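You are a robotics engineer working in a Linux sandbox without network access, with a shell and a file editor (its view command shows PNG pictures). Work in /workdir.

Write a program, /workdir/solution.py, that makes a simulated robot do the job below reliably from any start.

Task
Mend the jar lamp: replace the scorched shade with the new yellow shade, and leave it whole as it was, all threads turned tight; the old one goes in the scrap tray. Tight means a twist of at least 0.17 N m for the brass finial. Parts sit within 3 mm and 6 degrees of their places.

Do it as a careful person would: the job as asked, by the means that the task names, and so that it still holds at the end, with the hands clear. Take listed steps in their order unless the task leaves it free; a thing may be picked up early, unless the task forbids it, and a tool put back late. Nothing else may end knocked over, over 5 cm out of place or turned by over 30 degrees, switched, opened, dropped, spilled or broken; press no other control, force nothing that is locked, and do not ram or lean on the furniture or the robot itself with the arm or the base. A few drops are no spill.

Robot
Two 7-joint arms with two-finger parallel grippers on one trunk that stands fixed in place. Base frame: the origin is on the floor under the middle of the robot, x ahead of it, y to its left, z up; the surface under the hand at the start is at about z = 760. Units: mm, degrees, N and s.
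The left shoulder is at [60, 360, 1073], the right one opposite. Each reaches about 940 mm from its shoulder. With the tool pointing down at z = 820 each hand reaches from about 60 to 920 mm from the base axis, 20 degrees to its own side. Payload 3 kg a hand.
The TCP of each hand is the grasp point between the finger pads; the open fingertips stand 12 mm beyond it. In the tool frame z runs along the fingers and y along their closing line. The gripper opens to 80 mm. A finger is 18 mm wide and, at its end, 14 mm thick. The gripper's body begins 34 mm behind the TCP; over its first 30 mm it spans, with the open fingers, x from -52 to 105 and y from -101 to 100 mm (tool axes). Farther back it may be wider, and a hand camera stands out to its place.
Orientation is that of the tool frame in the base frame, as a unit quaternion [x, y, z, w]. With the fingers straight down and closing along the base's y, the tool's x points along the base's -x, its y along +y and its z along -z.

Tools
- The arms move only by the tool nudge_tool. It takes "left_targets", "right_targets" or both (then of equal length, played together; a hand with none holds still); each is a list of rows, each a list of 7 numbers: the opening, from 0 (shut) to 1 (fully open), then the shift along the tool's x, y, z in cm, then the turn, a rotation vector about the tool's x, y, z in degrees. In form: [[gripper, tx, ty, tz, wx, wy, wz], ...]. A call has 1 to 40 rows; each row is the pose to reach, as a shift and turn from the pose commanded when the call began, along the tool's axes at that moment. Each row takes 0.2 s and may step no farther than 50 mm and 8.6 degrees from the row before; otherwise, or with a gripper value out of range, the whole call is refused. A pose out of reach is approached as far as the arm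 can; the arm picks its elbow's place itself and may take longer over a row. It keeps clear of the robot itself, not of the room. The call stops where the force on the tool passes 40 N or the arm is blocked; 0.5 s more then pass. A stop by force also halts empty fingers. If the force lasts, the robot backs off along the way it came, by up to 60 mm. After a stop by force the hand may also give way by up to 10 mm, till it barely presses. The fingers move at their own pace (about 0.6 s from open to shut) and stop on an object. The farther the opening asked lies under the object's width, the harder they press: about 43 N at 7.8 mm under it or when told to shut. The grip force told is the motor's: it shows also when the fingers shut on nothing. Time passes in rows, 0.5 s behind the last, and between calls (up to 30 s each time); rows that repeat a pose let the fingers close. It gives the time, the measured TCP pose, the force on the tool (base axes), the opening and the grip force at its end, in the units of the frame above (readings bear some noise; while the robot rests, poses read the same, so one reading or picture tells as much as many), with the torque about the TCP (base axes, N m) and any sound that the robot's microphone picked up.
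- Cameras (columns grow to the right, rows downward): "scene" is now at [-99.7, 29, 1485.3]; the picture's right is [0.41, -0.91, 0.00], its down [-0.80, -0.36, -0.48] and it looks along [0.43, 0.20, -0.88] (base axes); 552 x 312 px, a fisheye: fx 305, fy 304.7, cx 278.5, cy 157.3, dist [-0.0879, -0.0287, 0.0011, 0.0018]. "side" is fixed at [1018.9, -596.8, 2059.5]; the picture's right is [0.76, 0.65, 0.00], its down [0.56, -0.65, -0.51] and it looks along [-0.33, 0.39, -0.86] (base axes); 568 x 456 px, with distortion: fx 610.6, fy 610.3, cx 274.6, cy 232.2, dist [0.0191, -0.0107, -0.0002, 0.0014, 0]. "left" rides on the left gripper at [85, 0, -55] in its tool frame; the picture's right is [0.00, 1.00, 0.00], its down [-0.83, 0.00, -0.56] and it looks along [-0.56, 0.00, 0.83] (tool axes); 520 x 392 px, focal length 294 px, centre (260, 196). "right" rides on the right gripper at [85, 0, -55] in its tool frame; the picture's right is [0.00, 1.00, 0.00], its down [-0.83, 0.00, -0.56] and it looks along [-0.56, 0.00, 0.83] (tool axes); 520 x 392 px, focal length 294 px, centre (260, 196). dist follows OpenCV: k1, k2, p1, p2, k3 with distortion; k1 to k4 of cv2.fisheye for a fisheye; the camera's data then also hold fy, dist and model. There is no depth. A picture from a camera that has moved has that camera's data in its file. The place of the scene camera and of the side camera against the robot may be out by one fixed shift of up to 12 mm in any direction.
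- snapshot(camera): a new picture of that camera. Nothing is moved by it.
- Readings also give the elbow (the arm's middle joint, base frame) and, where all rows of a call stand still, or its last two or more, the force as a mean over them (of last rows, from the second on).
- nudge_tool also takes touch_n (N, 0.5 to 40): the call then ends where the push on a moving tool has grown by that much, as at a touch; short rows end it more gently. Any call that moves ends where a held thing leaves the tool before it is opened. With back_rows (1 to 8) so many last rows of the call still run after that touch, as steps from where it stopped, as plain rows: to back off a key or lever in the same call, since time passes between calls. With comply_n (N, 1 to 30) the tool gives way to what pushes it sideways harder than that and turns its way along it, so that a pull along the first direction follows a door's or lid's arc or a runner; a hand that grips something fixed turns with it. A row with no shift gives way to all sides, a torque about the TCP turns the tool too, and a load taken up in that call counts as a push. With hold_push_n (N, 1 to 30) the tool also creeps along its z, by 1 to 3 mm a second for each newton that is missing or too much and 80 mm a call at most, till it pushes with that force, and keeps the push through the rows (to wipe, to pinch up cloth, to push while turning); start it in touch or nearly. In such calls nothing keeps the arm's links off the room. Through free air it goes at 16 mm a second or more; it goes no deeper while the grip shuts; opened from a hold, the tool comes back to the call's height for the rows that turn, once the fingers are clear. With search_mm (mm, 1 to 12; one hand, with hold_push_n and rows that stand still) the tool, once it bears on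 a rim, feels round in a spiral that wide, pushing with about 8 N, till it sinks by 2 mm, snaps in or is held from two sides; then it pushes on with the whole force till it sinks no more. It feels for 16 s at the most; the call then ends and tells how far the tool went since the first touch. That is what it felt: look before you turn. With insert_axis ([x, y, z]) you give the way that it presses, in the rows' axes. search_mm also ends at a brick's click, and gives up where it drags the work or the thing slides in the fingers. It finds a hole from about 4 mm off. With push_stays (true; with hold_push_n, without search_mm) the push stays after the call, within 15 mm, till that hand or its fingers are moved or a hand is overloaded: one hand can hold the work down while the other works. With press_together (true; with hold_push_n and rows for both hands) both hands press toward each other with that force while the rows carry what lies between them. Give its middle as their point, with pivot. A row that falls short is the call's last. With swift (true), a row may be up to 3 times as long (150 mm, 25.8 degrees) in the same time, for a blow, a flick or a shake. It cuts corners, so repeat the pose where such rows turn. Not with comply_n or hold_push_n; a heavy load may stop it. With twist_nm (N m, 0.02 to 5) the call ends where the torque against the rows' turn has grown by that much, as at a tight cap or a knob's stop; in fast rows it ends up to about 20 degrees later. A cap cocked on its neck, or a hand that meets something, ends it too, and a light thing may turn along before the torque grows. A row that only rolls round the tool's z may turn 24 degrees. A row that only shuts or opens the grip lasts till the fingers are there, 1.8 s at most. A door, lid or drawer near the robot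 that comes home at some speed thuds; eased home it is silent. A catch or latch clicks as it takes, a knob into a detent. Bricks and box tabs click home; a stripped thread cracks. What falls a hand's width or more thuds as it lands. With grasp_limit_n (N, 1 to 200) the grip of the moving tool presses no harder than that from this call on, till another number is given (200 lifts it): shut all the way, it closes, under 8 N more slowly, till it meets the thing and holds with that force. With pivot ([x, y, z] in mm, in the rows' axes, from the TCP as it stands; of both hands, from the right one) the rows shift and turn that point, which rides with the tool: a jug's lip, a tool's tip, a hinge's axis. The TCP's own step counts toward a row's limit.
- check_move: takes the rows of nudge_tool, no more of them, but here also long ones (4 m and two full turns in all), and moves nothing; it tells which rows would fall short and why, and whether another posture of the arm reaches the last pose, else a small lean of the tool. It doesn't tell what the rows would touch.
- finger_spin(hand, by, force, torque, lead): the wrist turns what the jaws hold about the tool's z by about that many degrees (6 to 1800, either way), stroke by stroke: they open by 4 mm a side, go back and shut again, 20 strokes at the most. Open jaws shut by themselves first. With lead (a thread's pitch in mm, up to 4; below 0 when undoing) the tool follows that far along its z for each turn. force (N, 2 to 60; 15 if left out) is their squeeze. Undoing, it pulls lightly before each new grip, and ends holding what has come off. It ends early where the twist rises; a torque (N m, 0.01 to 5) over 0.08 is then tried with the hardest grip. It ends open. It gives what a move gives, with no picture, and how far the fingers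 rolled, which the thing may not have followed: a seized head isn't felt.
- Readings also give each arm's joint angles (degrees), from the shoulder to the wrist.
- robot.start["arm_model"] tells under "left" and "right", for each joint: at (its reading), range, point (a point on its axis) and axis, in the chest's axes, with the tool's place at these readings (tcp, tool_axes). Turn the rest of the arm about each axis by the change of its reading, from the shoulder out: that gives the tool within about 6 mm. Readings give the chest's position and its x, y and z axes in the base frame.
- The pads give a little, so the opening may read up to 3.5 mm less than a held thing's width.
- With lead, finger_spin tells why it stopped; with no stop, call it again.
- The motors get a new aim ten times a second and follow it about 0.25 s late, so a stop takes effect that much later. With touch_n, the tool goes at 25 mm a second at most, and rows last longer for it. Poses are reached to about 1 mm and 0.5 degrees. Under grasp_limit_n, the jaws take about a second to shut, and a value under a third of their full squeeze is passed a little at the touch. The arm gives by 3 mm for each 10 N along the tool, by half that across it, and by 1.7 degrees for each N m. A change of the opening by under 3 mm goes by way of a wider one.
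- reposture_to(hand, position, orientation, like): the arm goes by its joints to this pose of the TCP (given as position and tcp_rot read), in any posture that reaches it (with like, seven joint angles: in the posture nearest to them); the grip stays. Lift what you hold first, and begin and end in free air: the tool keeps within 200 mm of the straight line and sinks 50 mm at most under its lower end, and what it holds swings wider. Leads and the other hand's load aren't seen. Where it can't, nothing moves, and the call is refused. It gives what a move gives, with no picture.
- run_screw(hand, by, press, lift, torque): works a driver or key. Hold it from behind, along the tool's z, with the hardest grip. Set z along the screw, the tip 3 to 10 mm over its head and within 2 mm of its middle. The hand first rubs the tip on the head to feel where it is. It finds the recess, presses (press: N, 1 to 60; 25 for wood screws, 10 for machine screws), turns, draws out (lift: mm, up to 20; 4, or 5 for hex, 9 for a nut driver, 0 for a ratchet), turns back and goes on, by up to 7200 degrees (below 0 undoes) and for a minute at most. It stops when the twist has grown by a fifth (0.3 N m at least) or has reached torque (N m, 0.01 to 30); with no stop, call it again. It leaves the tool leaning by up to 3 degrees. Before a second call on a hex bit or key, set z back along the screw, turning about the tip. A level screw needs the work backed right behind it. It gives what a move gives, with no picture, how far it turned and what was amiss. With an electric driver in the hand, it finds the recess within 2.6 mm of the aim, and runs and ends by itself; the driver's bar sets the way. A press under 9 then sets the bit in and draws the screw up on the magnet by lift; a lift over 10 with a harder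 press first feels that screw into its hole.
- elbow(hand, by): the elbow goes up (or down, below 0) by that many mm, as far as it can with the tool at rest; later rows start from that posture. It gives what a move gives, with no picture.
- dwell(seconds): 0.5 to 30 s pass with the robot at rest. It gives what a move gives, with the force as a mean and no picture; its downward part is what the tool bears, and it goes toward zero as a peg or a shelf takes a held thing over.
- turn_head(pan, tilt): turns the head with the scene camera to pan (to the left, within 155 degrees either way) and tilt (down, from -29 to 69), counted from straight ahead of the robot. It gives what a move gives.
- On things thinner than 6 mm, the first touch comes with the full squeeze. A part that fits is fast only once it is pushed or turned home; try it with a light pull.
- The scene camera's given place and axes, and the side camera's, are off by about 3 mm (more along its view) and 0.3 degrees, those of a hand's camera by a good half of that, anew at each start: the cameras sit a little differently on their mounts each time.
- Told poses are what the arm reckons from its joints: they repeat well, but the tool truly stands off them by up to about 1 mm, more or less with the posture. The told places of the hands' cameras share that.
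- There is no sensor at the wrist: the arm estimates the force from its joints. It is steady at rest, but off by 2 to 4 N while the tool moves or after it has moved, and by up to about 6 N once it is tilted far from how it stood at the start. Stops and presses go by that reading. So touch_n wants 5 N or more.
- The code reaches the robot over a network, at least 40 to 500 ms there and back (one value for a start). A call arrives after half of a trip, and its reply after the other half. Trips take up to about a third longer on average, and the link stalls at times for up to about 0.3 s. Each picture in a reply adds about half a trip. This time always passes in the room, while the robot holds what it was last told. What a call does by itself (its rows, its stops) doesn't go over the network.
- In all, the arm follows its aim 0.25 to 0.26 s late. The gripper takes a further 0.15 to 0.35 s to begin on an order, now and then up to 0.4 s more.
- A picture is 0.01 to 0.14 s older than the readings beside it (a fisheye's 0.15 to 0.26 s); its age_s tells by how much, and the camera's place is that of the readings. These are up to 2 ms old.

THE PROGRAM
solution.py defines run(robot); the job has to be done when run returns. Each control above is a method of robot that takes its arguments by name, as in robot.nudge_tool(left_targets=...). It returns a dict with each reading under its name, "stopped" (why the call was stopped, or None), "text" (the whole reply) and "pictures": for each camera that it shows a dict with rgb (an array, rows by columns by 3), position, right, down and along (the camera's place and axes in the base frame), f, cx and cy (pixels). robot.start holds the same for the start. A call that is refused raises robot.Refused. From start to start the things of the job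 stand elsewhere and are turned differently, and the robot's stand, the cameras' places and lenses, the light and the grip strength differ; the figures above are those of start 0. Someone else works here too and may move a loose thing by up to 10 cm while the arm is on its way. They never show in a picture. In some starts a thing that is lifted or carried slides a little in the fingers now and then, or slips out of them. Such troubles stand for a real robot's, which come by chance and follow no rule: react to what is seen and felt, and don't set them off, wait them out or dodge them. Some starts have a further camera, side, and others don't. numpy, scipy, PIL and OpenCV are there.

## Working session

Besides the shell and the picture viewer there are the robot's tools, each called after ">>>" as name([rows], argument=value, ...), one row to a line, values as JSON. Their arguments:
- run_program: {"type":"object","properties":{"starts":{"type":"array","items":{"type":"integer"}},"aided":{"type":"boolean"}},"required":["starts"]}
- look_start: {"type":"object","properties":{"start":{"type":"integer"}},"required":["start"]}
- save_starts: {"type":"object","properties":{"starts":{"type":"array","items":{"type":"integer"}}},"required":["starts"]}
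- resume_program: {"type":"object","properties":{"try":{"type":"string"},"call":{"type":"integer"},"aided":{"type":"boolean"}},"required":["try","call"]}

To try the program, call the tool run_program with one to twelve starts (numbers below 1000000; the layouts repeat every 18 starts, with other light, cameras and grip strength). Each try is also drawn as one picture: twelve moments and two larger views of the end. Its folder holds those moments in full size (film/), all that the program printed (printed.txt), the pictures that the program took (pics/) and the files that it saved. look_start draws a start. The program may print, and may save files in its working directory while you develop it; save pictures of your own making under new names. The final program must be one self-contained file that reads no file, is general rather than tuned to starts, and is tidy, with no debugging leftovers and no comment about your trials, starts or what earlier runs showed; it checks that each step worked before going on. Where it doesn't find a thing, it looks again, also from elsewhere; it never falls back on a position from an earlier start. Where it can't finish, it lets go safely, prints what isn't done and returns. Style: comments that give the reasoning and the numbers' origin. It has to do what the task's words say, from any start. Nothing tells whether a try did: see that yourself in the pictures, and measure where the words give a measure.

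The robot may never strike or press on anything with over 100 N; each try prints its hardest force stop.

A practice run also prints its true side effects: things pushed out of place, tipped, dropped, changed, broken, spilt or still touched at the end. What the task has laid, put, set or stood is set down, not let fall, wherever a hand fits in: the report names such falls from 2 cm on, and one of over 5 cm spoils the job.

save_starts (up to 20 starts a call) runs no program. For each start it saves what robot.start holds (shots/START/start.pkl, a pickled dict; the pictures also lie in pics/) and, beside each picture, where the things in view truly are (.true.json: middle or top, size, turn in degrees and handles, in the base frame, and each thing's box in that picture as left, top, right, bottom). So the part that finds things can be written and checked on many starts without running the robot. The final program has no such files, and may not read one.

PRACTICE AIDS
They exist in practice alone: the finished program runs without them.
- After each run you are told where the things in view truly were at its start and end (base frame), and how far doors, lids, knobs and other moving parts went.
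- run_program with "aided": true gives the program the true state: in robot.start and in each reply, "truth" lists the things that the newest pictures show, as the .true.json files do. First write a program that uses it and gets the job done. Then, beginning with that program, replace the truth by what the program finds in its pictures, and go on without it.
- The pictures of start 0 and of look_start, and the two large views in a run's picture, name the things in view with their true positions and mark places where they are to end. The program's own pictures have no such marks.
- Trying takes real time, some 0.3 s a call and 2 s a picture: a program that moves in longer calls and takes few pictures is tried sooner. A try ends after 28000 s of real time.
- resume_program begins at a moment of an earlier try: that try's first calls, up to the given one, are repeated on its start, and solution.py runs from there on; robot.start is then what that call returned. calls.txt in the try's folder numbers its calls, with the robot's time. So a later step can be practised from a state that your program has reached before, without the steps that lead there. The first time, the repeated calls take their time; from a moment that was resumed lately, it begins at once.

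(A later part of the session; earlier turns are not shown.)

```bash
cd /workdir; python3 -c "
import pickle, numpy as np, cv2
from scipy.spatial.transform import Rotation as Rot
ims=[]
for i in range(18):
    s=pickle.load(open(f'shots/{i}/start.pkl','rb'))
    for h in ['left','right']:
        p=s['pictures'][h]; R=Rot.from_quat(s[h+'_tcp_rot']).as_matrix()
        t=R.T@(p['position']-np.array(s[h+'_position']))
        print(i,h,np.round(t,1),np.round(R.T@p['along'],4),np.round(R.T@p['right'],4),p['f'],p['cx'],p['cy'],p['rgb'].shape, [k for k in p if k in('dist','fy')])
        if h=='left' and i<12:
            k=294/p['f']*3
            M=np.array([[k,0,-k*p['cx']+3*170],[0,k,-k*p['cy']-3*70]])
            im=cv2.warpAffine(p['rgb'][:,:,::-1],M,(1020,300),flags=cv2.INTER_CUBIC)
            im=np.hstack([im[:,:250],im[:,-250:]])
            for xx in range(0,500,50): cv2.line(im,(xx,0),(xx,300),(0,255,0),1)
            for yy in range(0,300,50): cv2.line(im,(0,yy),(500,yy),(0,255,0),1)
            ims.append(im)
cv2.imwrite('v/a.png',np.vstack([np.hstack(ims[r:r+3]) for r in range(0,12,3)]))
"
```

```text
0 left [ 85.2   0.  -54.8] [-5.615e-01 -7.000e-04  8.274e-01] [-6.e-04  1.e+00  4.e-04] 293.8 260.0 196.0 (392, 520, 3) []
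0 right [ 84.4   1.3 -54.5] [-0.5618 -0.0009  0.8273] [-7.e-04  1.e+00  6.e-04] 293.8 260.0 196.0 (392, 520, 3) []
1 left [ 85.1  -0.3 -55.1] [-0.5608  0.0009  0.8278] [2.1e-03 1.0e+00 3.0e-04] 293.8 260.0 196.0 (392, 520, 3) []
1 right [ 85.9   0.6 -54.7] [-5.623e-01 -3.000e-04  8.270e-01] [0.001  1.     0.0011] 293.8 260.0 196.0 (392, 520, 3) []
2 left [ 85.2   0.2 -54.8] [-5.635e-01  2.000e-04  8.261e-01] [-0.002   1.     -0.0016] 293.8 260.0 196.0 (392, 520, 3) []
2 right [ 83.9   0.8 -54.8] [-5.631e-01  5.000e-04  8.264e-01] [-0.001   1.     -0.0013] 293.8 260.0 196.0 (392, 520, 3) []
3 left [ 85.3   0.4 -55. ] [-5.624e-01  6.000e-04  8.269e-01] [ 2.e-04  1.e+00 -6.e-04] 293.8 260.0 196.0 (392, 520, 3) []
3 right [ 84.1   0.7 -54.4] [-0.5629  0.0012  0.8265] [ 4.0e-04  1.0e+00 -1.1e-03] 293.8 260.0 196.0 (392, 520, 3) []
4 left [ 85.1  -0.1 -55. ] [-5.623e-01  8.000e-04  8.270e-01] [1.7e-03 1.0e+00 2.0e-04] 293.8 260.0 196.0 (392, 520, 3) []
4 right [ 85.9  -0.5 -54.9] [-5.626e-01 -4.000e-04  8.268e-01] [-2.e-04  1.e+00  3.e-04] 293.8 260.0 196.0 (392, 520, 3) []
5 left [ 84.9  -0.1 -54.8] [-5.632e-01 -7.000e-04  8.264e-01] [-9.e-04  1.e+00  3.e-04] 293.8 260.0 196.0 (392, 520, 3) []
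5 right [ 86.   -0.9 -54.9] [-0.5632 -0.0011  0.8263] [-8.e-04  1.e+00  9.e-04] 293.8 260.0 196.0 (392, 520, 3) []
6 left [ 85.2   0.1 -55.1] [-0.5629  0.001   0.8265] [ 2.0e-04  1.0e+00 -1.1e-03] 293.8 260.0 196.0 (392, 520, 3) []
6 right [ 84.3   1.1 -54.6] [-5.625e-01  7.000e-04  8.268e-01] [ 9.e-04  1.e+00 -4.e-04] 293.8 260.0 196.0 (392, 520, 3) []
7 left [ 84.9   0.  -55. ] [-5.621e-01 -3.000e-04  8.271e-01] [1.e-04 1.e+00 4.e-04] 293.8 260.0 196.0 (392, 520, 3) []
7 right [ 84.8   0.9 -54.7] [-5.625e-01 -6.000e-04  8.268e-01] [9.0e-04 1.0e+00 1.4e-03] 293.8 260.0 196.0 (392, 520, 3) []
8 left [ 85.4   0.3 -54.7] [-0.5631 -0.0011  0.8263] [0.     1.     0.0013] 293.8 260.0 196.0 (392, 520, 3) []
8 right [ 84.    0.6 -54.8] [-0.562  -0.0013  0.8271] [-9.e-04  1.e+00  1.e-03] 293.8 260.0 196.0 (392, 520, 3) []
9 left [ 85.   -0.2 -54.9] [-5.611e-01  8.000e-04  8.277e-01] [-8.0e-04  1.0e+00 -1.6e-03] 293.8 260.0 196.0 (392, 520, 3) []
9 right [ 85.9  -0.9 -54.9] [-0.5612  0.0015  0.8277] [-1.0e-04  1.0e+00 -1.8e-03] 293.8 260.0 196.0 (392, 520, 3) []
10 left [ 85.   -0.1 -55. ] [-0.5637  0.0012  0.826 ] [ 2.0e-04  1.0e+00 -1.3e-03] 293.8 260.0 196.0 (392, 520, 3) []
10 right [ 86.3  -0.4 -54.9] [-0.5625  0.0028  0.8268] [ 0.0025  1.     -0.0017] 293.8 260.0 196.0 (392, 520, 3) []
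11 left [ 84.6   0.1 -54.8] [-5.630e-01 -8.000e-04  8.264e-01] [-2.3e-03  1.0e+00 -5.0e-04] 293.8 260.0 196.0 (392, 520, 3) []
11 right [ 84.4  -0.7 -54.9] [-5.621e-01 -1.000e-04  8.270e-01] [-0.0017  1.     -0.0011] 293.8 260.0 196.0 (392, 520, 3) []
12 left [ 85.3  -0.2 -54.7] [-0.5635 -0.0011  0.8263] [-2.8e-03  1.0e+00 -5.0e-04] 293.8 260.0 196.0 (392, 520, 3) []
12 right [ 85.2   1.4 -54.4] [-0.5629 -0.0022  0.8265] [-2.6e-03  1.0e+00  9.0e-04] 293.8 260.0 196.0 (392, 520, 3) []
13 left [ 85.3   0.4 -55.1] [-5.620e-01  2.000e-04  8.272e-01] [-4.e-04  1.e+00 -5.e-04] 293.8 260.0 196.0 (392, 520, 3) []
13 right [ 83.8   0.6 -54.5] [-0.5622  0.0015  0.827 ] [-3.e-04  1.e+00 -2.e-03] 293.8 260.0 196.0 (392, 520, 3) []
14 left [ 84.8   0.2 -55.1] [-0.5619 -0.0011  0.8273] [1.0e-04 1.0e+00 1.4e-03] 293.8 260.0 196.0 (392, 520, 3) []
14 right [ 83.9  -0.9 -54.5] [-0.561   0.      0.8278] [1.5e-03 1.0e+00 9.0e-04] 293.8 260.0 196.0 (392, 520, 3) []
15 left [ 84.8  -0.1 -55. ] [-0.5617  0.001   0.8274] [ 9.e-04  1.e+00 -6.e-04] 293.8 260.0 196.0 (392, 520, 3) []
15 right [ 84.7  -1.4 -54.7] [-5.614e-01  1.000e-04  8.276e-01] [-3.e-04  1.e+00 -3.e-04] 293.8 260.0 196.0 (392, 520, 3) []
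16 left [ 85.2  -0.2 -54.9] [-5.628e-01  4.000e-04  8.265e-01] [ 6.e-04  1.e+00 -2.e-04] 293.8 260.0 196.0 (392, 520, 3) []
16 right [ 84.2   1.  -54.7] [-5.626e-01 -1.000e-04  8.267e-01] [-8.e-04  1.e+00 -4.e-04] 293.8 260.0 196.0 (392, 520, 3) []
17 left [ 85.3  -0.1 -55. ] [-5.630e-01  1.000e-04  8.265e-01] [-1.e-03  1.e+00 -9.e-04] 293.8 260.0 196.0 (392, 520, 3) []
17 right [ 85.8   1.1 -54.8] [-5.640e-01 -2.000e-04  8.258e-01] [-0.0017  1.     -0.001 ] 293.8 260.0 196.0 (392, 520, 3) []
```

View /workdir/v/a.png

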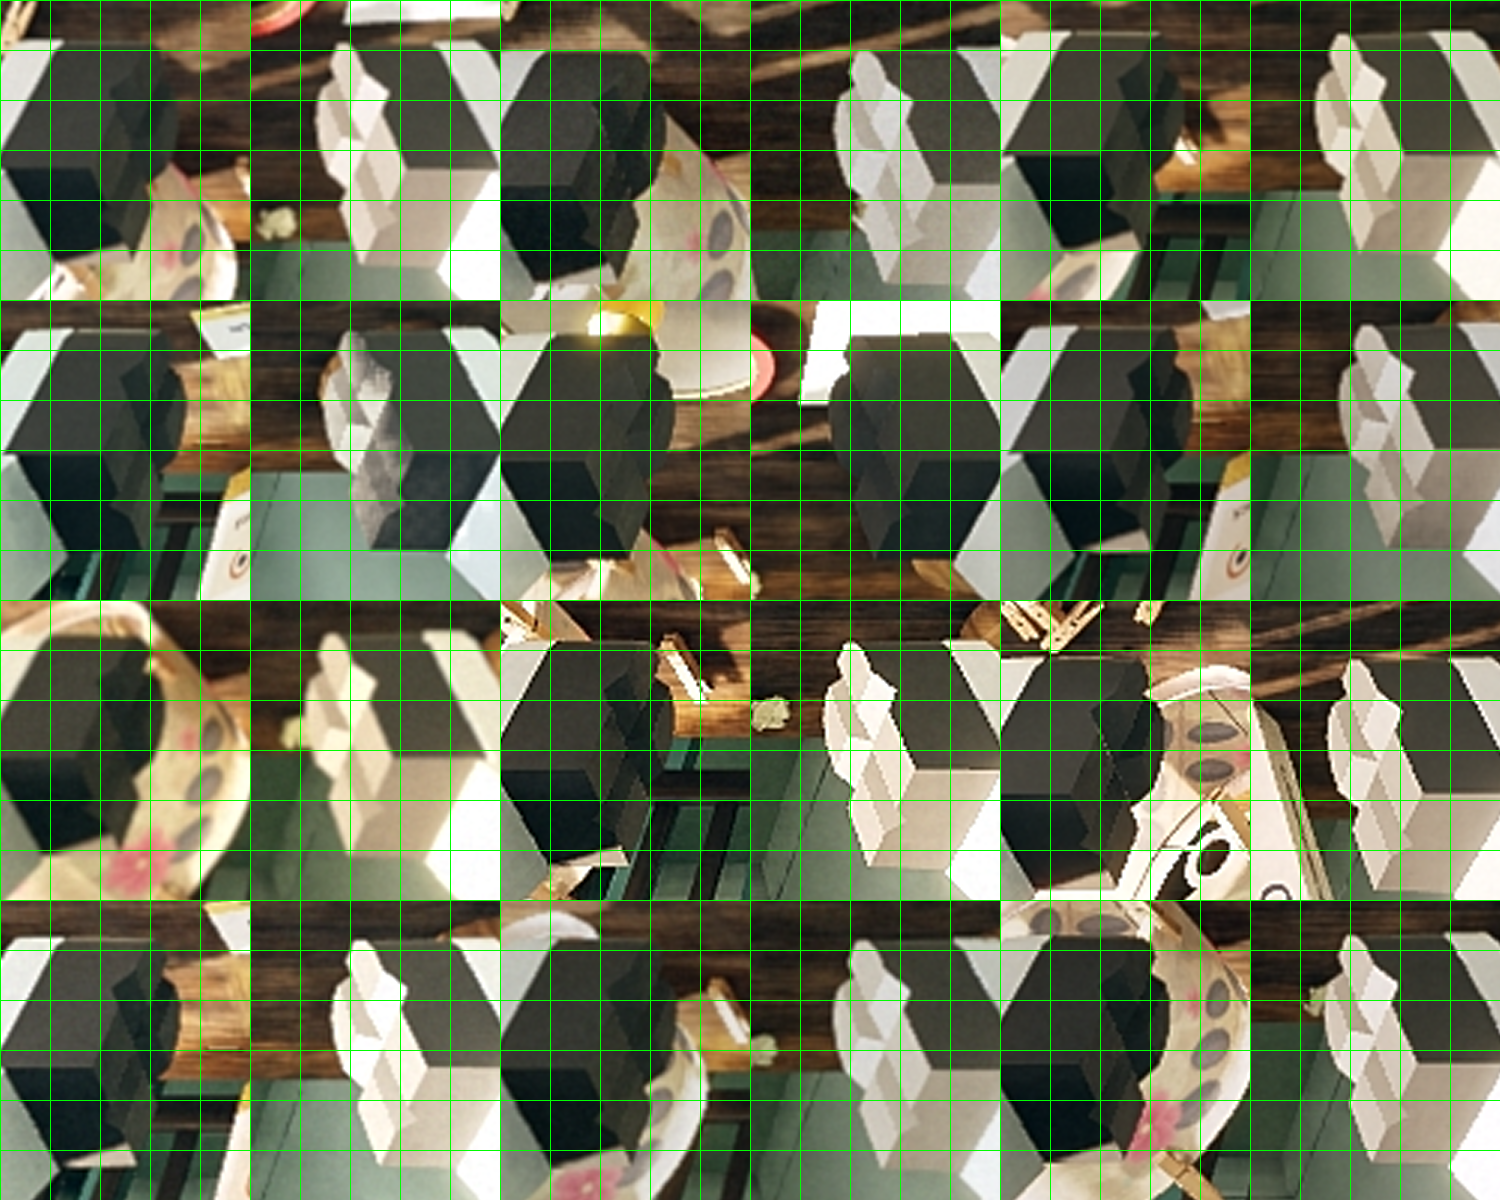

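```bash
cd /workdir && ls && ls dev runs v | head -120 && cat dev/xlib.py && cat dev/mont.py
```

```text
dev
pics
runs
shots
solution.py
start0
v
dev:
e1.py
e2.py
e3.py
e4.py
e5.py
e6.py
e7.py
mont.py
xlib.py

runs:
002_start0
003_start0
004_start0
005_start0
006_start0
007_start0
008_start0
009_start0
010_start0
011_start0
012_start0
013_start0
014_start0

v:
a.png
b.png
left0.png
left1.png
right0.png
right1.png
scene0.png
scene1.png
side0.png
side1.png
import numpy as np, pickle, time
from scipy.spatial.transform import Rotation as Rot

def down(yaw=0.0, pitch=0.0):
    R0 = np.diag([-1.0, 1.0, -1.0])
    return Rot.from_euler('z', yaw, degrees=True).as_matrix() @ R0 @ Rot.from_euler('y', pitch, degrees=True).as_matrix()

class X:
    def __init__(s, robot):
        s.r = robot; s.last = robot.start; s.truth = {}; s.n = 0
        s.grip = {h: min(1.0, robot.start[h+'_gripper_width']/80) for h in ('left','right')}
        s.take(robot.start)
    def take(s, rep):
        if 'left_position' in rep: s.last = rep
        t = rep.get('truth')
        if t:
            for th in (t['things'] if isinstance(t, dict) else t):
                if 'centre' in th or th['name'] not in s.truth: s.truth[th['name']] = th
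        return rep
    def pose(s, h):
        return np.array(s.last[h+'_position'], float), Rot.from_quat(s.last[h+'_tcp_rot']).as_matrix()
    def rows(s, h, p, R, g, step=40, astep=8):
        p0, R0 = s.pose(h)
        d = R0.T @ (np.array(p, float) - p0)
        w = Rot.from_matrix(R0.T @ R).as_rotvec(degrees=True)
        n = int(max(1, np.ceil(np.linalg.norm(d)/step), np.ceil(np.linalg.norm(w)/astep)))
        n = min(n, 39)
        return [[g, *(d*k/n/10), *(w*k/n)] for k in list(range(1, n+1))+[n]]
    def move(s, h, p=None, R=None, g=None, step=40, **kw):
        p0, R0 = s.pose(h)
        if p is None: p = p0
        if R is None: R = R0
        if g is not None: s.grip[h] = g
        rows = [[float(v) for v in r] for r in s.rows(h, p, R, s.grip[h], step)]
        t0 = time.time()
        rep = s.take(s.r.nudge_tool(**{h+'_targets': rows}, **kw))
        p1, R1 = s.pose(h)
        print('move', h, np.round(p,1), 'err', np.round(p1-p,1), round(Rot.from_matrix(R1.T@R).magnitude()*57.3,2), 'F', rep[h+'_force'], 'T', rep[h+'_torque'], 'w', rep[h+'_gripper_width'], rep[h+'_grip_force'], 'stop', rep['stopped'], 't', rep['time'], list(rep.get('pictures',{})), 'j', rep[h+'_joint angles'])
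        return rep
    def snap(s, cam, tag=''):
        rep = s.take(s.r.snapshot(camera=cam))
        pic = rep['pictures'][cam]
        pickle.dump({'pic': pic, 'truth': dict(s.truth), 'rep': {k:v for k,v in s.last.items() if k!='pictures'}}, open(f'snap_{s.n:03d}_{cam}_{tag}.pkl','wb'))
        s.n += 1
        return pic
    def look(s, h, target, dist, yaw=0, pitch=0, tag=''):
        R = down(yaw, pitch)
        along = R @ np.array([-0.5615, 0, 0.8274])
        p = np.array(target) - along*dist - R @ np.array([85, 0, -55.0])
        s.move(h, p, R)
        return s.snap(h, tag)
    def tr(s, *names):
        print('   TRUTH', [(t['name'],t['centre'],t['yaw'],t['tilt']) for t in s.truth.values() if 'tilt' in t and any(n in t['name'] for n in names)])
    def yawto(s, h, p, yaw, cur):
        p0, _ = s.pose(h)
        n = int(np.ceil(abs(yaw-cur)/120)) or 1
        for k in range(1, n+1):
            s.move(h, p0+(np.array(p)-p0)*k/n, down(cur+(yaw-cur)*k/n))
import sys, glob, pickle, cv2, numpy as np
def mont(files, out, cols=3, scale=1.0, crop=None):
    ims=[]
    for f in files:
        im = pickle.load(open(f,'rb'))['pic']['rgb'][:,:,::-1].copy() if f.endswith('pkl') else cv2.imread(f)
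        if crop: im=im[crop[1]:crop[3],crop[0]:crop[2]]
        im=cv2.resize(im,None,fx=scale,fy=scale,interpolation=cv2.INTER_CUBIC)
        cv2.putText(im,f.split('/')[1][:14]+' '+f.split('/')[-1][:22],(3,14),0,0.45,(0,255,0),1)
        ims.append(im)
    h=max(i.shape[0] for i in ims); w=max(i.shape[1] for i in ims)
    ims=[np.pad(i,((0,h-i.shape[0]),(0,w-i.shape[1]),(0,0))) for i in ims]
    while len(ims)%cols: ims.append(np.zeros_like(ims[0]))
    cv2.imwrite(out,np.vstack([np.hstack(ims[r:r+cols]) for r in range(0,len(ims),cols)]))
if __name__=='__main__':
    out,cols,scale=sys.argv[1],int(sys.argv[2]),float(sys.argv[3])
    fs=sys.argv[4:]; crop=None
    if fs[0].startswith('crop='): crop=[int(v) for v in fs[0][5:].split(',')]; fs=fs[1:]
    mont(fs,out,cols,scale,crop)
```

```bash
cd /workdir && cat dev/e7.py; cat shots/0/pics/000_scene.true.json | head -c 4000; echo; cat shots/0/pics/000_scene.json; cat shots/0/pics/000_left.json
```

```text
def run(robot):
    x = X(robot); x.grip['right']=0.475; x.grip['left']=0.3
    def turn(d, n=1, **kw):
        rows=[[x.grip['right'],0,0,0,0,0,d*(k+1)/n] for k in range(n)]
        rep=x.take(robot.nudge_tool(right_targets=rows, **kw))
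        p,R=x.pose('right'); yaw=np.degrees(np.arctan2(-R[1,0],-R[0,0]))
        T={t['name'][:4]:t for t in x.truth.values() if t['name'] in ('brass finial','blue jar lamp','yellow shade')}
        extra=[l for l in rep['text'].split('\n') if not l.startswith(('left','right','chest','head','time'))]
        print('turn',d,kw,'t',rep['time'],'yaw',round(yaw,1),'z',p[2],'Tz',rep['right_torque'][2],'F',rep['right_force'],rep['right_gripper_width'],'lamp',T['blue']['yaw'],T['blue']['tilt'],'rel',T['bras']['yaw']-T['blue']['yaw'],'shade',T['yell']['yaw']-T['blue']['yaw'],extra)
    x.snap('right')
    x.move('right', g=0.0, grasp_limit_n=200)
    turn(0,5,hold_push_n=20,push_stays=True)
    for k in range(14): turn(-5,2,hold_push_n=20,push_stays=True)
    for k in range(36): turn(5,2,hold_push_n=20,push_stays=True)
    x.snap('right')
{"time_s": 0.0, "things": [{"name": "blue jar lamp", "centre": [601.0, -41.0, 849.0], "size": [108.0, 108.0, 179.0], "yaw": -105.0, "tilt": 0, "foot_top_z": [760.0, 939.0], "box": [371, 57, 410, 108]}, {"name": "yellow shade", "centre": [648.0, 373.0, 805.0], "size": [142.0, 142.0, 90.0], "yaw": -134.0, "tilt": 0, "foot_top_z": [760.0, 850.0], "handles": [[680.0, 342.0, 845.0]], "box": [254, 19, 298, 62]}, {"name": "brass finial", "centre": [601.0, -41.0, 944.0], "size": [25.0, 25.0, 35.0], "yaw": -105.0, "tilt": 0, "foot_top_z": [927.0, 962.0], "box": [397, 51, 409, 64]}, {"name": "scorched shade", "centre": [601.0, -41.0, 890.0], "size": [142.0, 142.0, 90.0], "yaw": -105.0, "tilt": 0, "foot_top_z": [845.0, 935.0], "handles": [[645.0, -53.0, 930.0]], "box": [369, 40, 426, 99]}, {"name": "scrap tray", "top": [611.0, -317.0, 764.0], "size": [190.0, 190.0], "yaw": -84.0}, {"name": "scrap tray", "centre": [611.0, -317.0, 780.0], "size": [200.0, 200.0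, 40.0], "yaw": -84.0, "tilt": 0, "foot_top_z": [760.0, 800.0], "box": [430, 89, 484, 157]}]}
{"position": [-99.7, 29.0, 1485.3], "right": [0.4111, -0.9116, 0.0], "down": [-0.8013, -0.3613, -0.4769], "along": [0.4347, 0.196, -0.879], "f": 305.0, "cx": 278.5, "cy": 157.3, "fy": 304.7, "dist": [-0.0879, -0.0287, 0.0011, 0.0018], "model": "fisheye", "age_s": 0.215}{"position": [388.5, 239.5, 1205.1], "right": [0.0006, 1.0, -0.0004], "down": [0.8274, -0.0002, 0.5615], "along": [0.5615, -0.0007, -0.8274], "f": 293.8, "cx": 260.0, "cy": 196.0, "age_s": 0.033}
```

View /workdir/start0/pics/000_side.png

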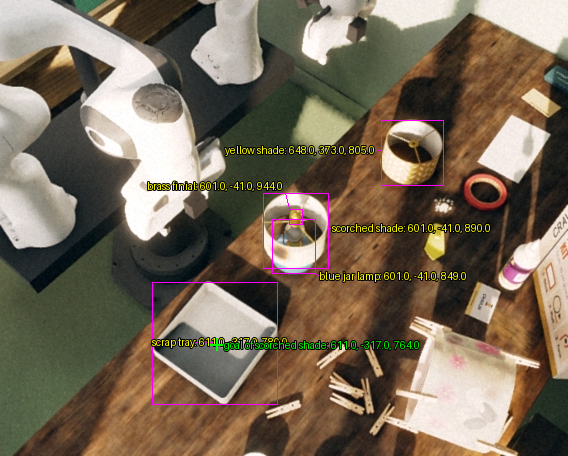

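View /workdir/v/scene0.png

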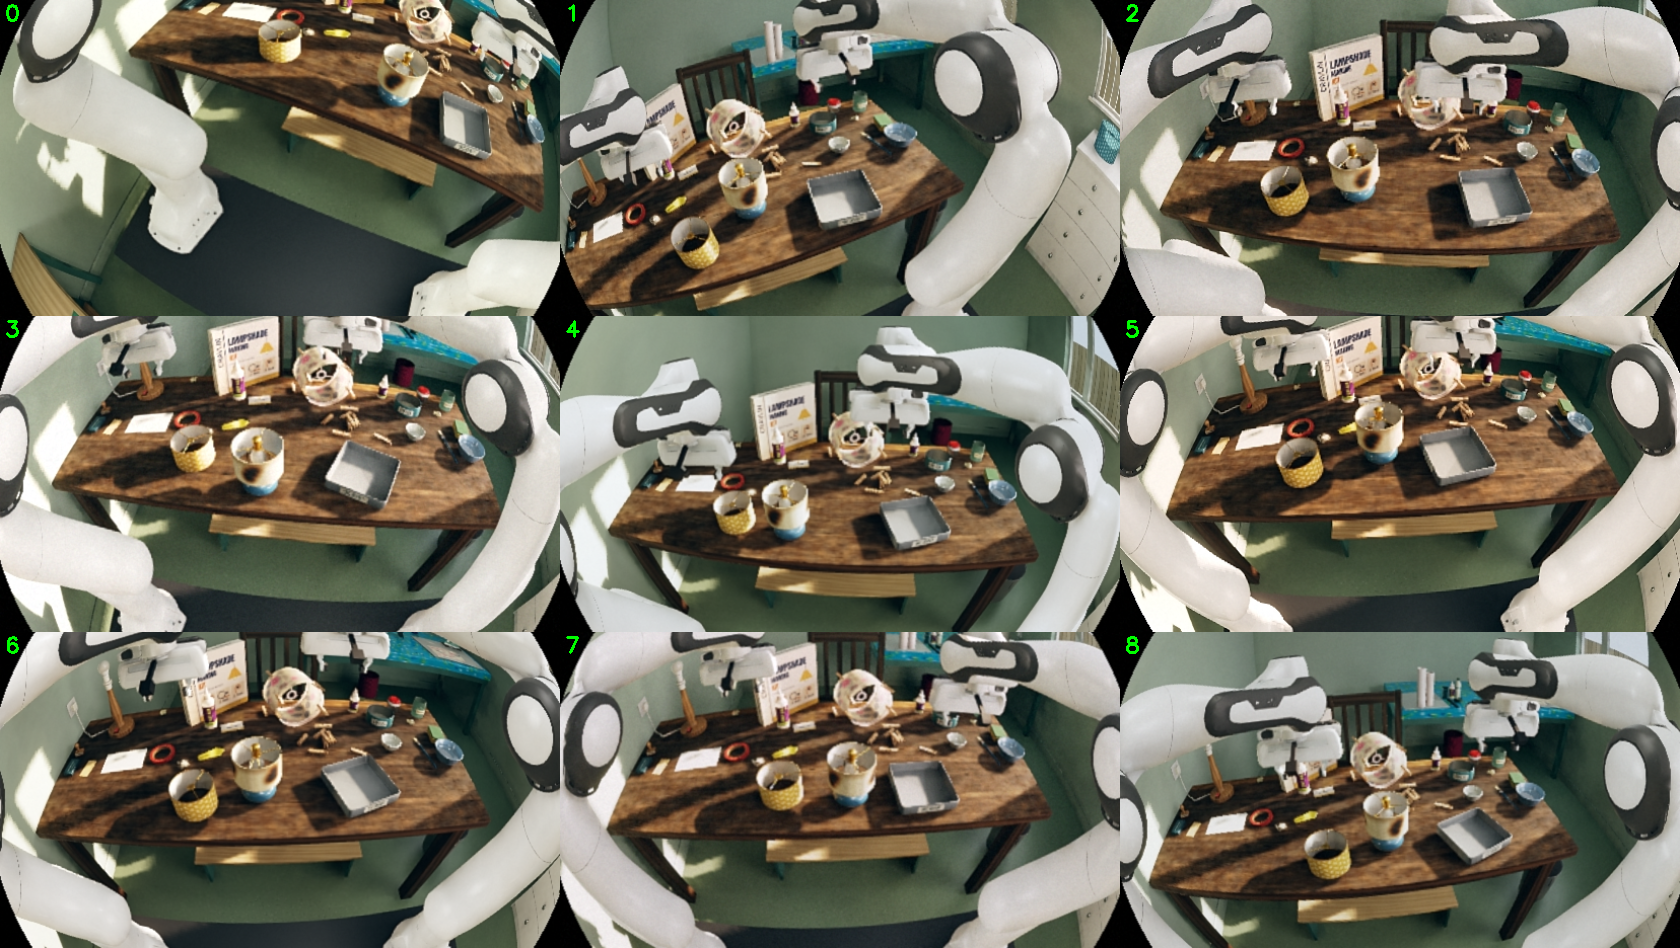

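```bash
cd /workdir && python3 - <<'E'
import json,pickle,numpy as np
for s in range(18):
    st=pickle.load(open(f'shots/{s}/start.pkl','rb'))
    T={}
    for c in ('side','scene','left','right'):
        for t in json.load(open(f'shots/{s}/pics/000_{c}.true.json'))['things']:
            if 'centre' in t: T[t['name']]=t
    print(s, 'L',st['left_position'],'R',st['right_position'], st['head pan, tilt'], 'chest', st['chest position'])
    print('    ',[(k[:8],v['centre'][:2],v['yaw']) for k,v in T.items() if 'finial' not in k])
print(st.keys())
print(st['arm_model'])
E
ls runs/*/ | head -150
```

```text
0 L [473.7, 239.5, 1150.3] R [508.1, -254.9, 1125.7] [24.3, 61.5] chest [-0.0, -0.0, 1072.8]
     [('blue jar', [601.0, -41.0], -105.0), ('yellow s', [648.0, 373.0], -134.0), ('scorched', [601.0, -41.0], -105.0), ('scrap tr', [611.0, -317.0], -84.0)]
1 L [514.7, 189.3, 1111.4] R [586.7, -353.3, 1169.4] [-26.4, 39.7] chest [0.1, 0.1, 1072.9]
runs/002_start0/:
calls.txt
film
film.png
pics
printed.txt
snap_000_left_yel.pkl
snap_001_left_yel.pkl
snap_002_left_yel.pkl
snap_003_right_fin.pkl
snap_004_right_fin.pkl
snap_005_right_.pkl
snap_006_right_.pkl
snap_007_right_fin.pkl
snap_008_right_fin.pkl
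solution.py

runs/003_start0/:
calls.txt
film
film.png
pics
printed.txt
snap_000_right_.pkl
snap_001_right_.pkl
snap_002_right_.pkl
snap_003_right_.pkl
snap_004_right_.pkl
snap_005_right_.pkl
solution.py

runs/004_start0/:
calls.txt
film
film.png
pics
printed.txt
snap_000_right_.pkl
snap_001_right_.pkl
snap_002_right_.pkl
snap_003_right_.pkl
snap_004_right_.pkl
snap_005_right_.pkl
snap_006_right_.pkl
snap_007_right_.pkl
snap_008_right_.pkl
snap_009_right_.pkl
snap_010_right_.pkl
snap_011_right_.pkl
snap_012_right_.pkl
snap_013_right_.pkl
snap_014_right_.pkl
snap_015_right_.pkl
snap_016_right_.pkl
snap_017_left_.pkl
snap_018_left_.pkl
snap_019_left_.pkl
solution.py

runs/005_start0/:
calls.txt
film
film.png
pics
printed.txt
snap_000_left_.pkl
snap_001_left_.pkl
snap_002_left_.pkl
snap_003_left_.pkl
snap_004_left_.pkl
snap_005_left_.pkl
snap_006_left_.pkl
snap_007_left_.pkl
snap_008_left_.pkl
snap_009_left_.pkl
snap_010_left_.pkl
snap_011_right_.pkl
snap_012_right_.pkl
snap_013_right_.pkl
snap_014_right_.pkl
snap_015_right_.pkl
solution.py

runs/006_start0/:
calls.txt
film
film.png
pics
printed.txt
snap_000_left_.pkl
snap_001_left_.pkl
snap_002_left_.pkl
snap_003_left_.pkl
snap_004_left_.pkl
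snap_005_left_.pkl
snap_006_left_.pkl
snap_007_left_.pkl
snap_008_right_.pkl
snap_009_right_.pkl
snap_010_right_.pkl
solution.py

runs/007_start0/:
calls.txt
film
film.png
pics
printed.txt
snap_000_left_.pkl
snap_001_left_.pkl
snap_002_left_.pkl
solution.py

runs/008_start0/:
calls.txt
film
film.png
pics
printed.txt
snap_000_left_.pkl
snap_001_left_.pkl
solution.py

runs/009_start0/:
calls.txt
film
film.png
pics
printed.txt
snap_000_right_.pkl
snap_001_left_.pkl
snap_002_left_.pkl
snap_003_left_.pkl
snap_004_left_.pkl
snap_005_left_.pkl
snap_006_right_.pkl
snap_007_right_.pkl
snap_008_right_.pkl
snap_009_right_.pkl
solution.py

runs/010_start0/:
calls.txt
film
film.png
pics
printed.txt
snap_000_left_.pkl
snap_001_left_.pkl
snap_002_left_.pklTraceback (most recent call last):
  File "<stdin>", line 9, in <module>
KeyError: 'yaw'
```

```bash
cd /workdir && python3 - <<'E'
import json,pickle,numpy as np
for s in range(18):
    st=pickle.load(open(f'shots/{s}/start.pkl','rb'))
    T={}
    for c in ('side','scene','left','right'):
        for t in json.load(open(f'shots/{s}/pics/000_{c}.true.json'))['things']:
            if 'centre' in t and 'yaw' in t: T[t['name']]=t
    print(s, 'L',st['left_position'],'R',st['right_position'], st['head pan, tilt'], [(k[:4],v['centre'][:2],v['yaw']) for k,v in T.items() if 'finial' not in k and 'scor' not in k])
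print(st.keys())
print(st['arm_model'])
E
python3 dev/mont.py v/a.png 3 1.0 runs/002_start0/snap_*.pkl; python3 dev/mont.py v/b.png 4 0.8 runs/004_start0/snap_*.pkl
```

```text
0 L [473.7, 239.5, 1150.3] R [508.1, -254.9, 1125.7] [24.3, 61.5] [('blue', [601.0, -41.0], -105.0), ('yell', [648.0, 373.0], -134.0), ('scra', [611.0, -317.0], -84.0)]
1 L [514.7, 189.3, 1111.4] R [586.7, -353.3, 1169.4] [-26.4, 39.7] [('blue', [638.0, -61.0], -84.0), ('yell', [540.0, 153.0], 142.0), ('scra', [545.0, -354.0], -99.0), ('tuck', [786.0, 219.0], -65.0), ('clot', [764.0, -330.0], 60.0)]
2 L [423.1, 352.6, 1171.0] R [523.1, -96.5, 1111.0] [2.8, 43.3] [('blue', [553.0, 173.0], -56.0), ('yell', [507.0, 404.0], -95.0), ('scra', [543.0, -253.0], -82.0), ('clot', [790.0, -162.0], 22.0)]
3 L [490.3, 403.6, 1178.4] R [657.5, -74.8, 1136.7] [6.0, 49.2] [('blue', [505.0, 131.0], -95.0), ('yell', [607.0, 375.0], -32.0), ('clot', [840.0, -161.0], 22.0), ('scra', [575.0, -190.0], -113.0)]
4 L [451.5, 364.4, 1132.5] R [641.1, -81.2, 1147.0] [2.7, 35.8] [('blue', [637.0, 214.0], -110.0), ('yell', [673.0, 424.0], -96.0), ('scra', [691.0, -210.0], -75.0), ('clot', [869.0, -75.0], 78.0)]
5 L [597.7, 224.1, 1122.7] R [576.2, -174.2, 1138.7] [-3.9, 49.5] [('blue', [631.0, 14.0], -109.0), ('yell', [584.0, 277.0], 73.0), ('scra', [604.0, -232.0], -168.0), ('clot', [903.0, -129.0], 19.0), ('tuck', [786.0, 118.0], -65.0), ('doub', [800.0, 320.0], -90.0), ('nozz', [972.0, 143.0], -63.0), ('glue', [972.0, 143.0], -63.0)]
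6 L [498.9, 222.3, 1193.1] R [572.4, -176.1, 1204.1] [-2.7, 47.8] [('blue', [583.0, 39.0], -164.0), ('yell', [546.0, 240.0], -119.0)]
7 L [619.9, 223.2, 1158.6] R [520.7, -339.2, 1109.1] [-2.8, 46.8] [('blue', [586.0, -64.0], -143.0), ('yell', [618.0, 161.0], -169.0), ('scra', [612.0, -307.0], -86.0)]
8 L [564.7, 121.9, 1151.0] R [570.1, -370.0, 1179.3] [-9.0, 34.9] [('blue', [696.0, -86.0], -67.0), ('yell', [629.0, 116.0], 24.0), ('scra', [669.0, -391.0], -70.0)]
9 L [495.3, 370.8, 1135.8] R [536.4, -129.4, 1160.8] [-1.3, 48.4] [('blue', [573.0, 141.0], -101.0), ('yell', [569.0, 339.0], -168.0), ('clot', [912.0, -141.0], 26.0), ('scra', [539.0, -321.0], -121.0)]
10 L [581.9, 310.9, 1185.0] R [578.4, -193.9, 1107.6] [-9.4, 30.2] [('blue', [757.0, 16.0], -125.0), ('yell', [675.0, 332.0], -139.0), ('scra', [679.0, -191.0], -88.0)]
11 L [591.4, 310.9, 1192.7] R [507.4, -162.4, 1119.3] [-1.6, 47.4] [('blue', [615.0, 48.0], -98.0), ('yell', [651.0, 369.0], 132.0), ('scra', [651.0, -291.0], -75.0)]
12 L [507.3, 142.5, 1126.3] R [522.2, -330.2, 1166.6] [-12.7, 47.4] [('blue', [773.0, -45.0], -135.0), ('yell', [702.0, 234.0], -24.0), ('scra', [694.0, -358.0], -90.0)]
13 L [572.9, 217.3, 1202.9] R [491.1, -205.1, 1197.2] [-11.9, 45.5] [('blue', [699.0, 15.0], -102.0), ('yell', [701.0, 223.0], -99.0)]
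14 L [491.3, 166.9, 1157.7] R [572.2, -308.1, 1192.7] [-27.0, 60.7] [('blue', [804.0, -77.0], 179.0), ('yell', [617.0, 2.0], -130.0)]
15 L [612.0, 195.2, 1173.2] R [552.2, -231.5, 1215.6] [8.9, 24.2] [('blue', [674.0, -45.0], -43.0), ('yell', [592.0, 237.0], -180.0), ('nozz', [972.0, 243.0], -63.0), ('tuck', [786.0, 219.0], -65.0), ('glue', [972.0, 243.0], -63.0)]
16 L [593.9, 233.5, 1148.3] R [577.8, -204.4, 1167.8] [-5.3, 49.4] [('blue', [611.0, 44.0], -29.0), ('yell', [642.0, 319.0], 126.0), ('scra', [620.0, -255.0], -103.0)]
17 L [624.5, 270.4, 1127.3] R [507.1, -253.9, 1212.5] [-0.1, 37.7] [('blue', [749.0, 0.0], -127.0), ('yell', [650.0, 354.0], 141.0)]
dict_keys(['stopped', 'text', 'time', 'left_position', 'left_tcp_rot', 'left_force', 'left_torque', 'left_gripper_width', 'left_grip_force', 'left_joint angles', 'left_elbow', 'right_position', 'right_tcp_rot', 'right_force', 'right_torque', 'right_gripper_width', 'right_grip_force', 'right_joint angles', 'right_elbow', 'chest position', 'chest axes', 'head pan, tilt', 'pictures', 'arm_model'])
{'left': {'at': [5.11, 2.15, 3.96, 107.5, -0.16, 70.41, 9.1], 'range': [[-164.0, 164.0], [-99.0, 99.0], [-164.0, 164.0], [6.0, 174.0], [-164.0, 164.0], [-33.0, 179.0], [-209.0, 119.0]], 'point': [[60.0, 360.0, 0.0], [60.0, 360.0, 0.0], [71.8, 358.9, 315.8], [153.2, 345.9, 312.7], [537.7, 284.4, 261.3], [537.7, 284.4, 261.3], [624.5, 270.5, 154.2]], 'axis': [[0.0, 0.0, -1.0], [0.0892, 0.996, 0.0], [-0.0373, 0.0033, -0.9993], [0.1576, 0.9875, -0.0026], [-0.9299, 0.1493, 0.3362], [0.1585, 0.9874, 0.0], [0.0008, -0.0002, 1.0]], 'slides': [False, False, False, False, False, False, False], 'tcp': [624.4, 270.5, 54.2], 'tool_axes': [[-1.0, 0.0004, 0.0008], [0.0004, 1.0, 0.0002], [-0.0008, 0.0002, -1.0]]}, 'right': {'at': [7.01, -18.41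, 5.52, 117.45, 1.42, 80.82, 11.76], 'range': [[-164.0, 164.0], [-99.0, 99.0], [-164.0, 164.0], [6.0, 174.0], [-164.0, 164.0], [-33.0, 179.0], [-209.0, 119.0]], 'point': [[60.0, -360.0, 0.0], [60.0, -360.0, 0.0], [-39.1, -372.2, 299.8], [37.3, -354.8, 325.8], [420.5, -271.0, 346.4], [420.5, -271.0, 346.4], [506.8, -253.2, 239.5]], 'axis': [[0.0, 0.0, 1.0], [-0.122, 0.9925, 0.0], [-0.3135, -0.0385, 0.9488], [-0.212, 0.9768, -0.0304], [0.9659, 0.2047, -0.1584], [-0.2083, 0.9781, -0.0059], [0.0024, -0.0055, -1.0]], 'slides': [False, False, False, False, False, False, False], 'tcp': [507.0, -253.8, 139.5], 'tool_axes': [[-1.0, -0.0046, -0.0024], [-0.0046, 1.0, -0.0055], [0.0024, -0.0055, -1.0]]}}
```

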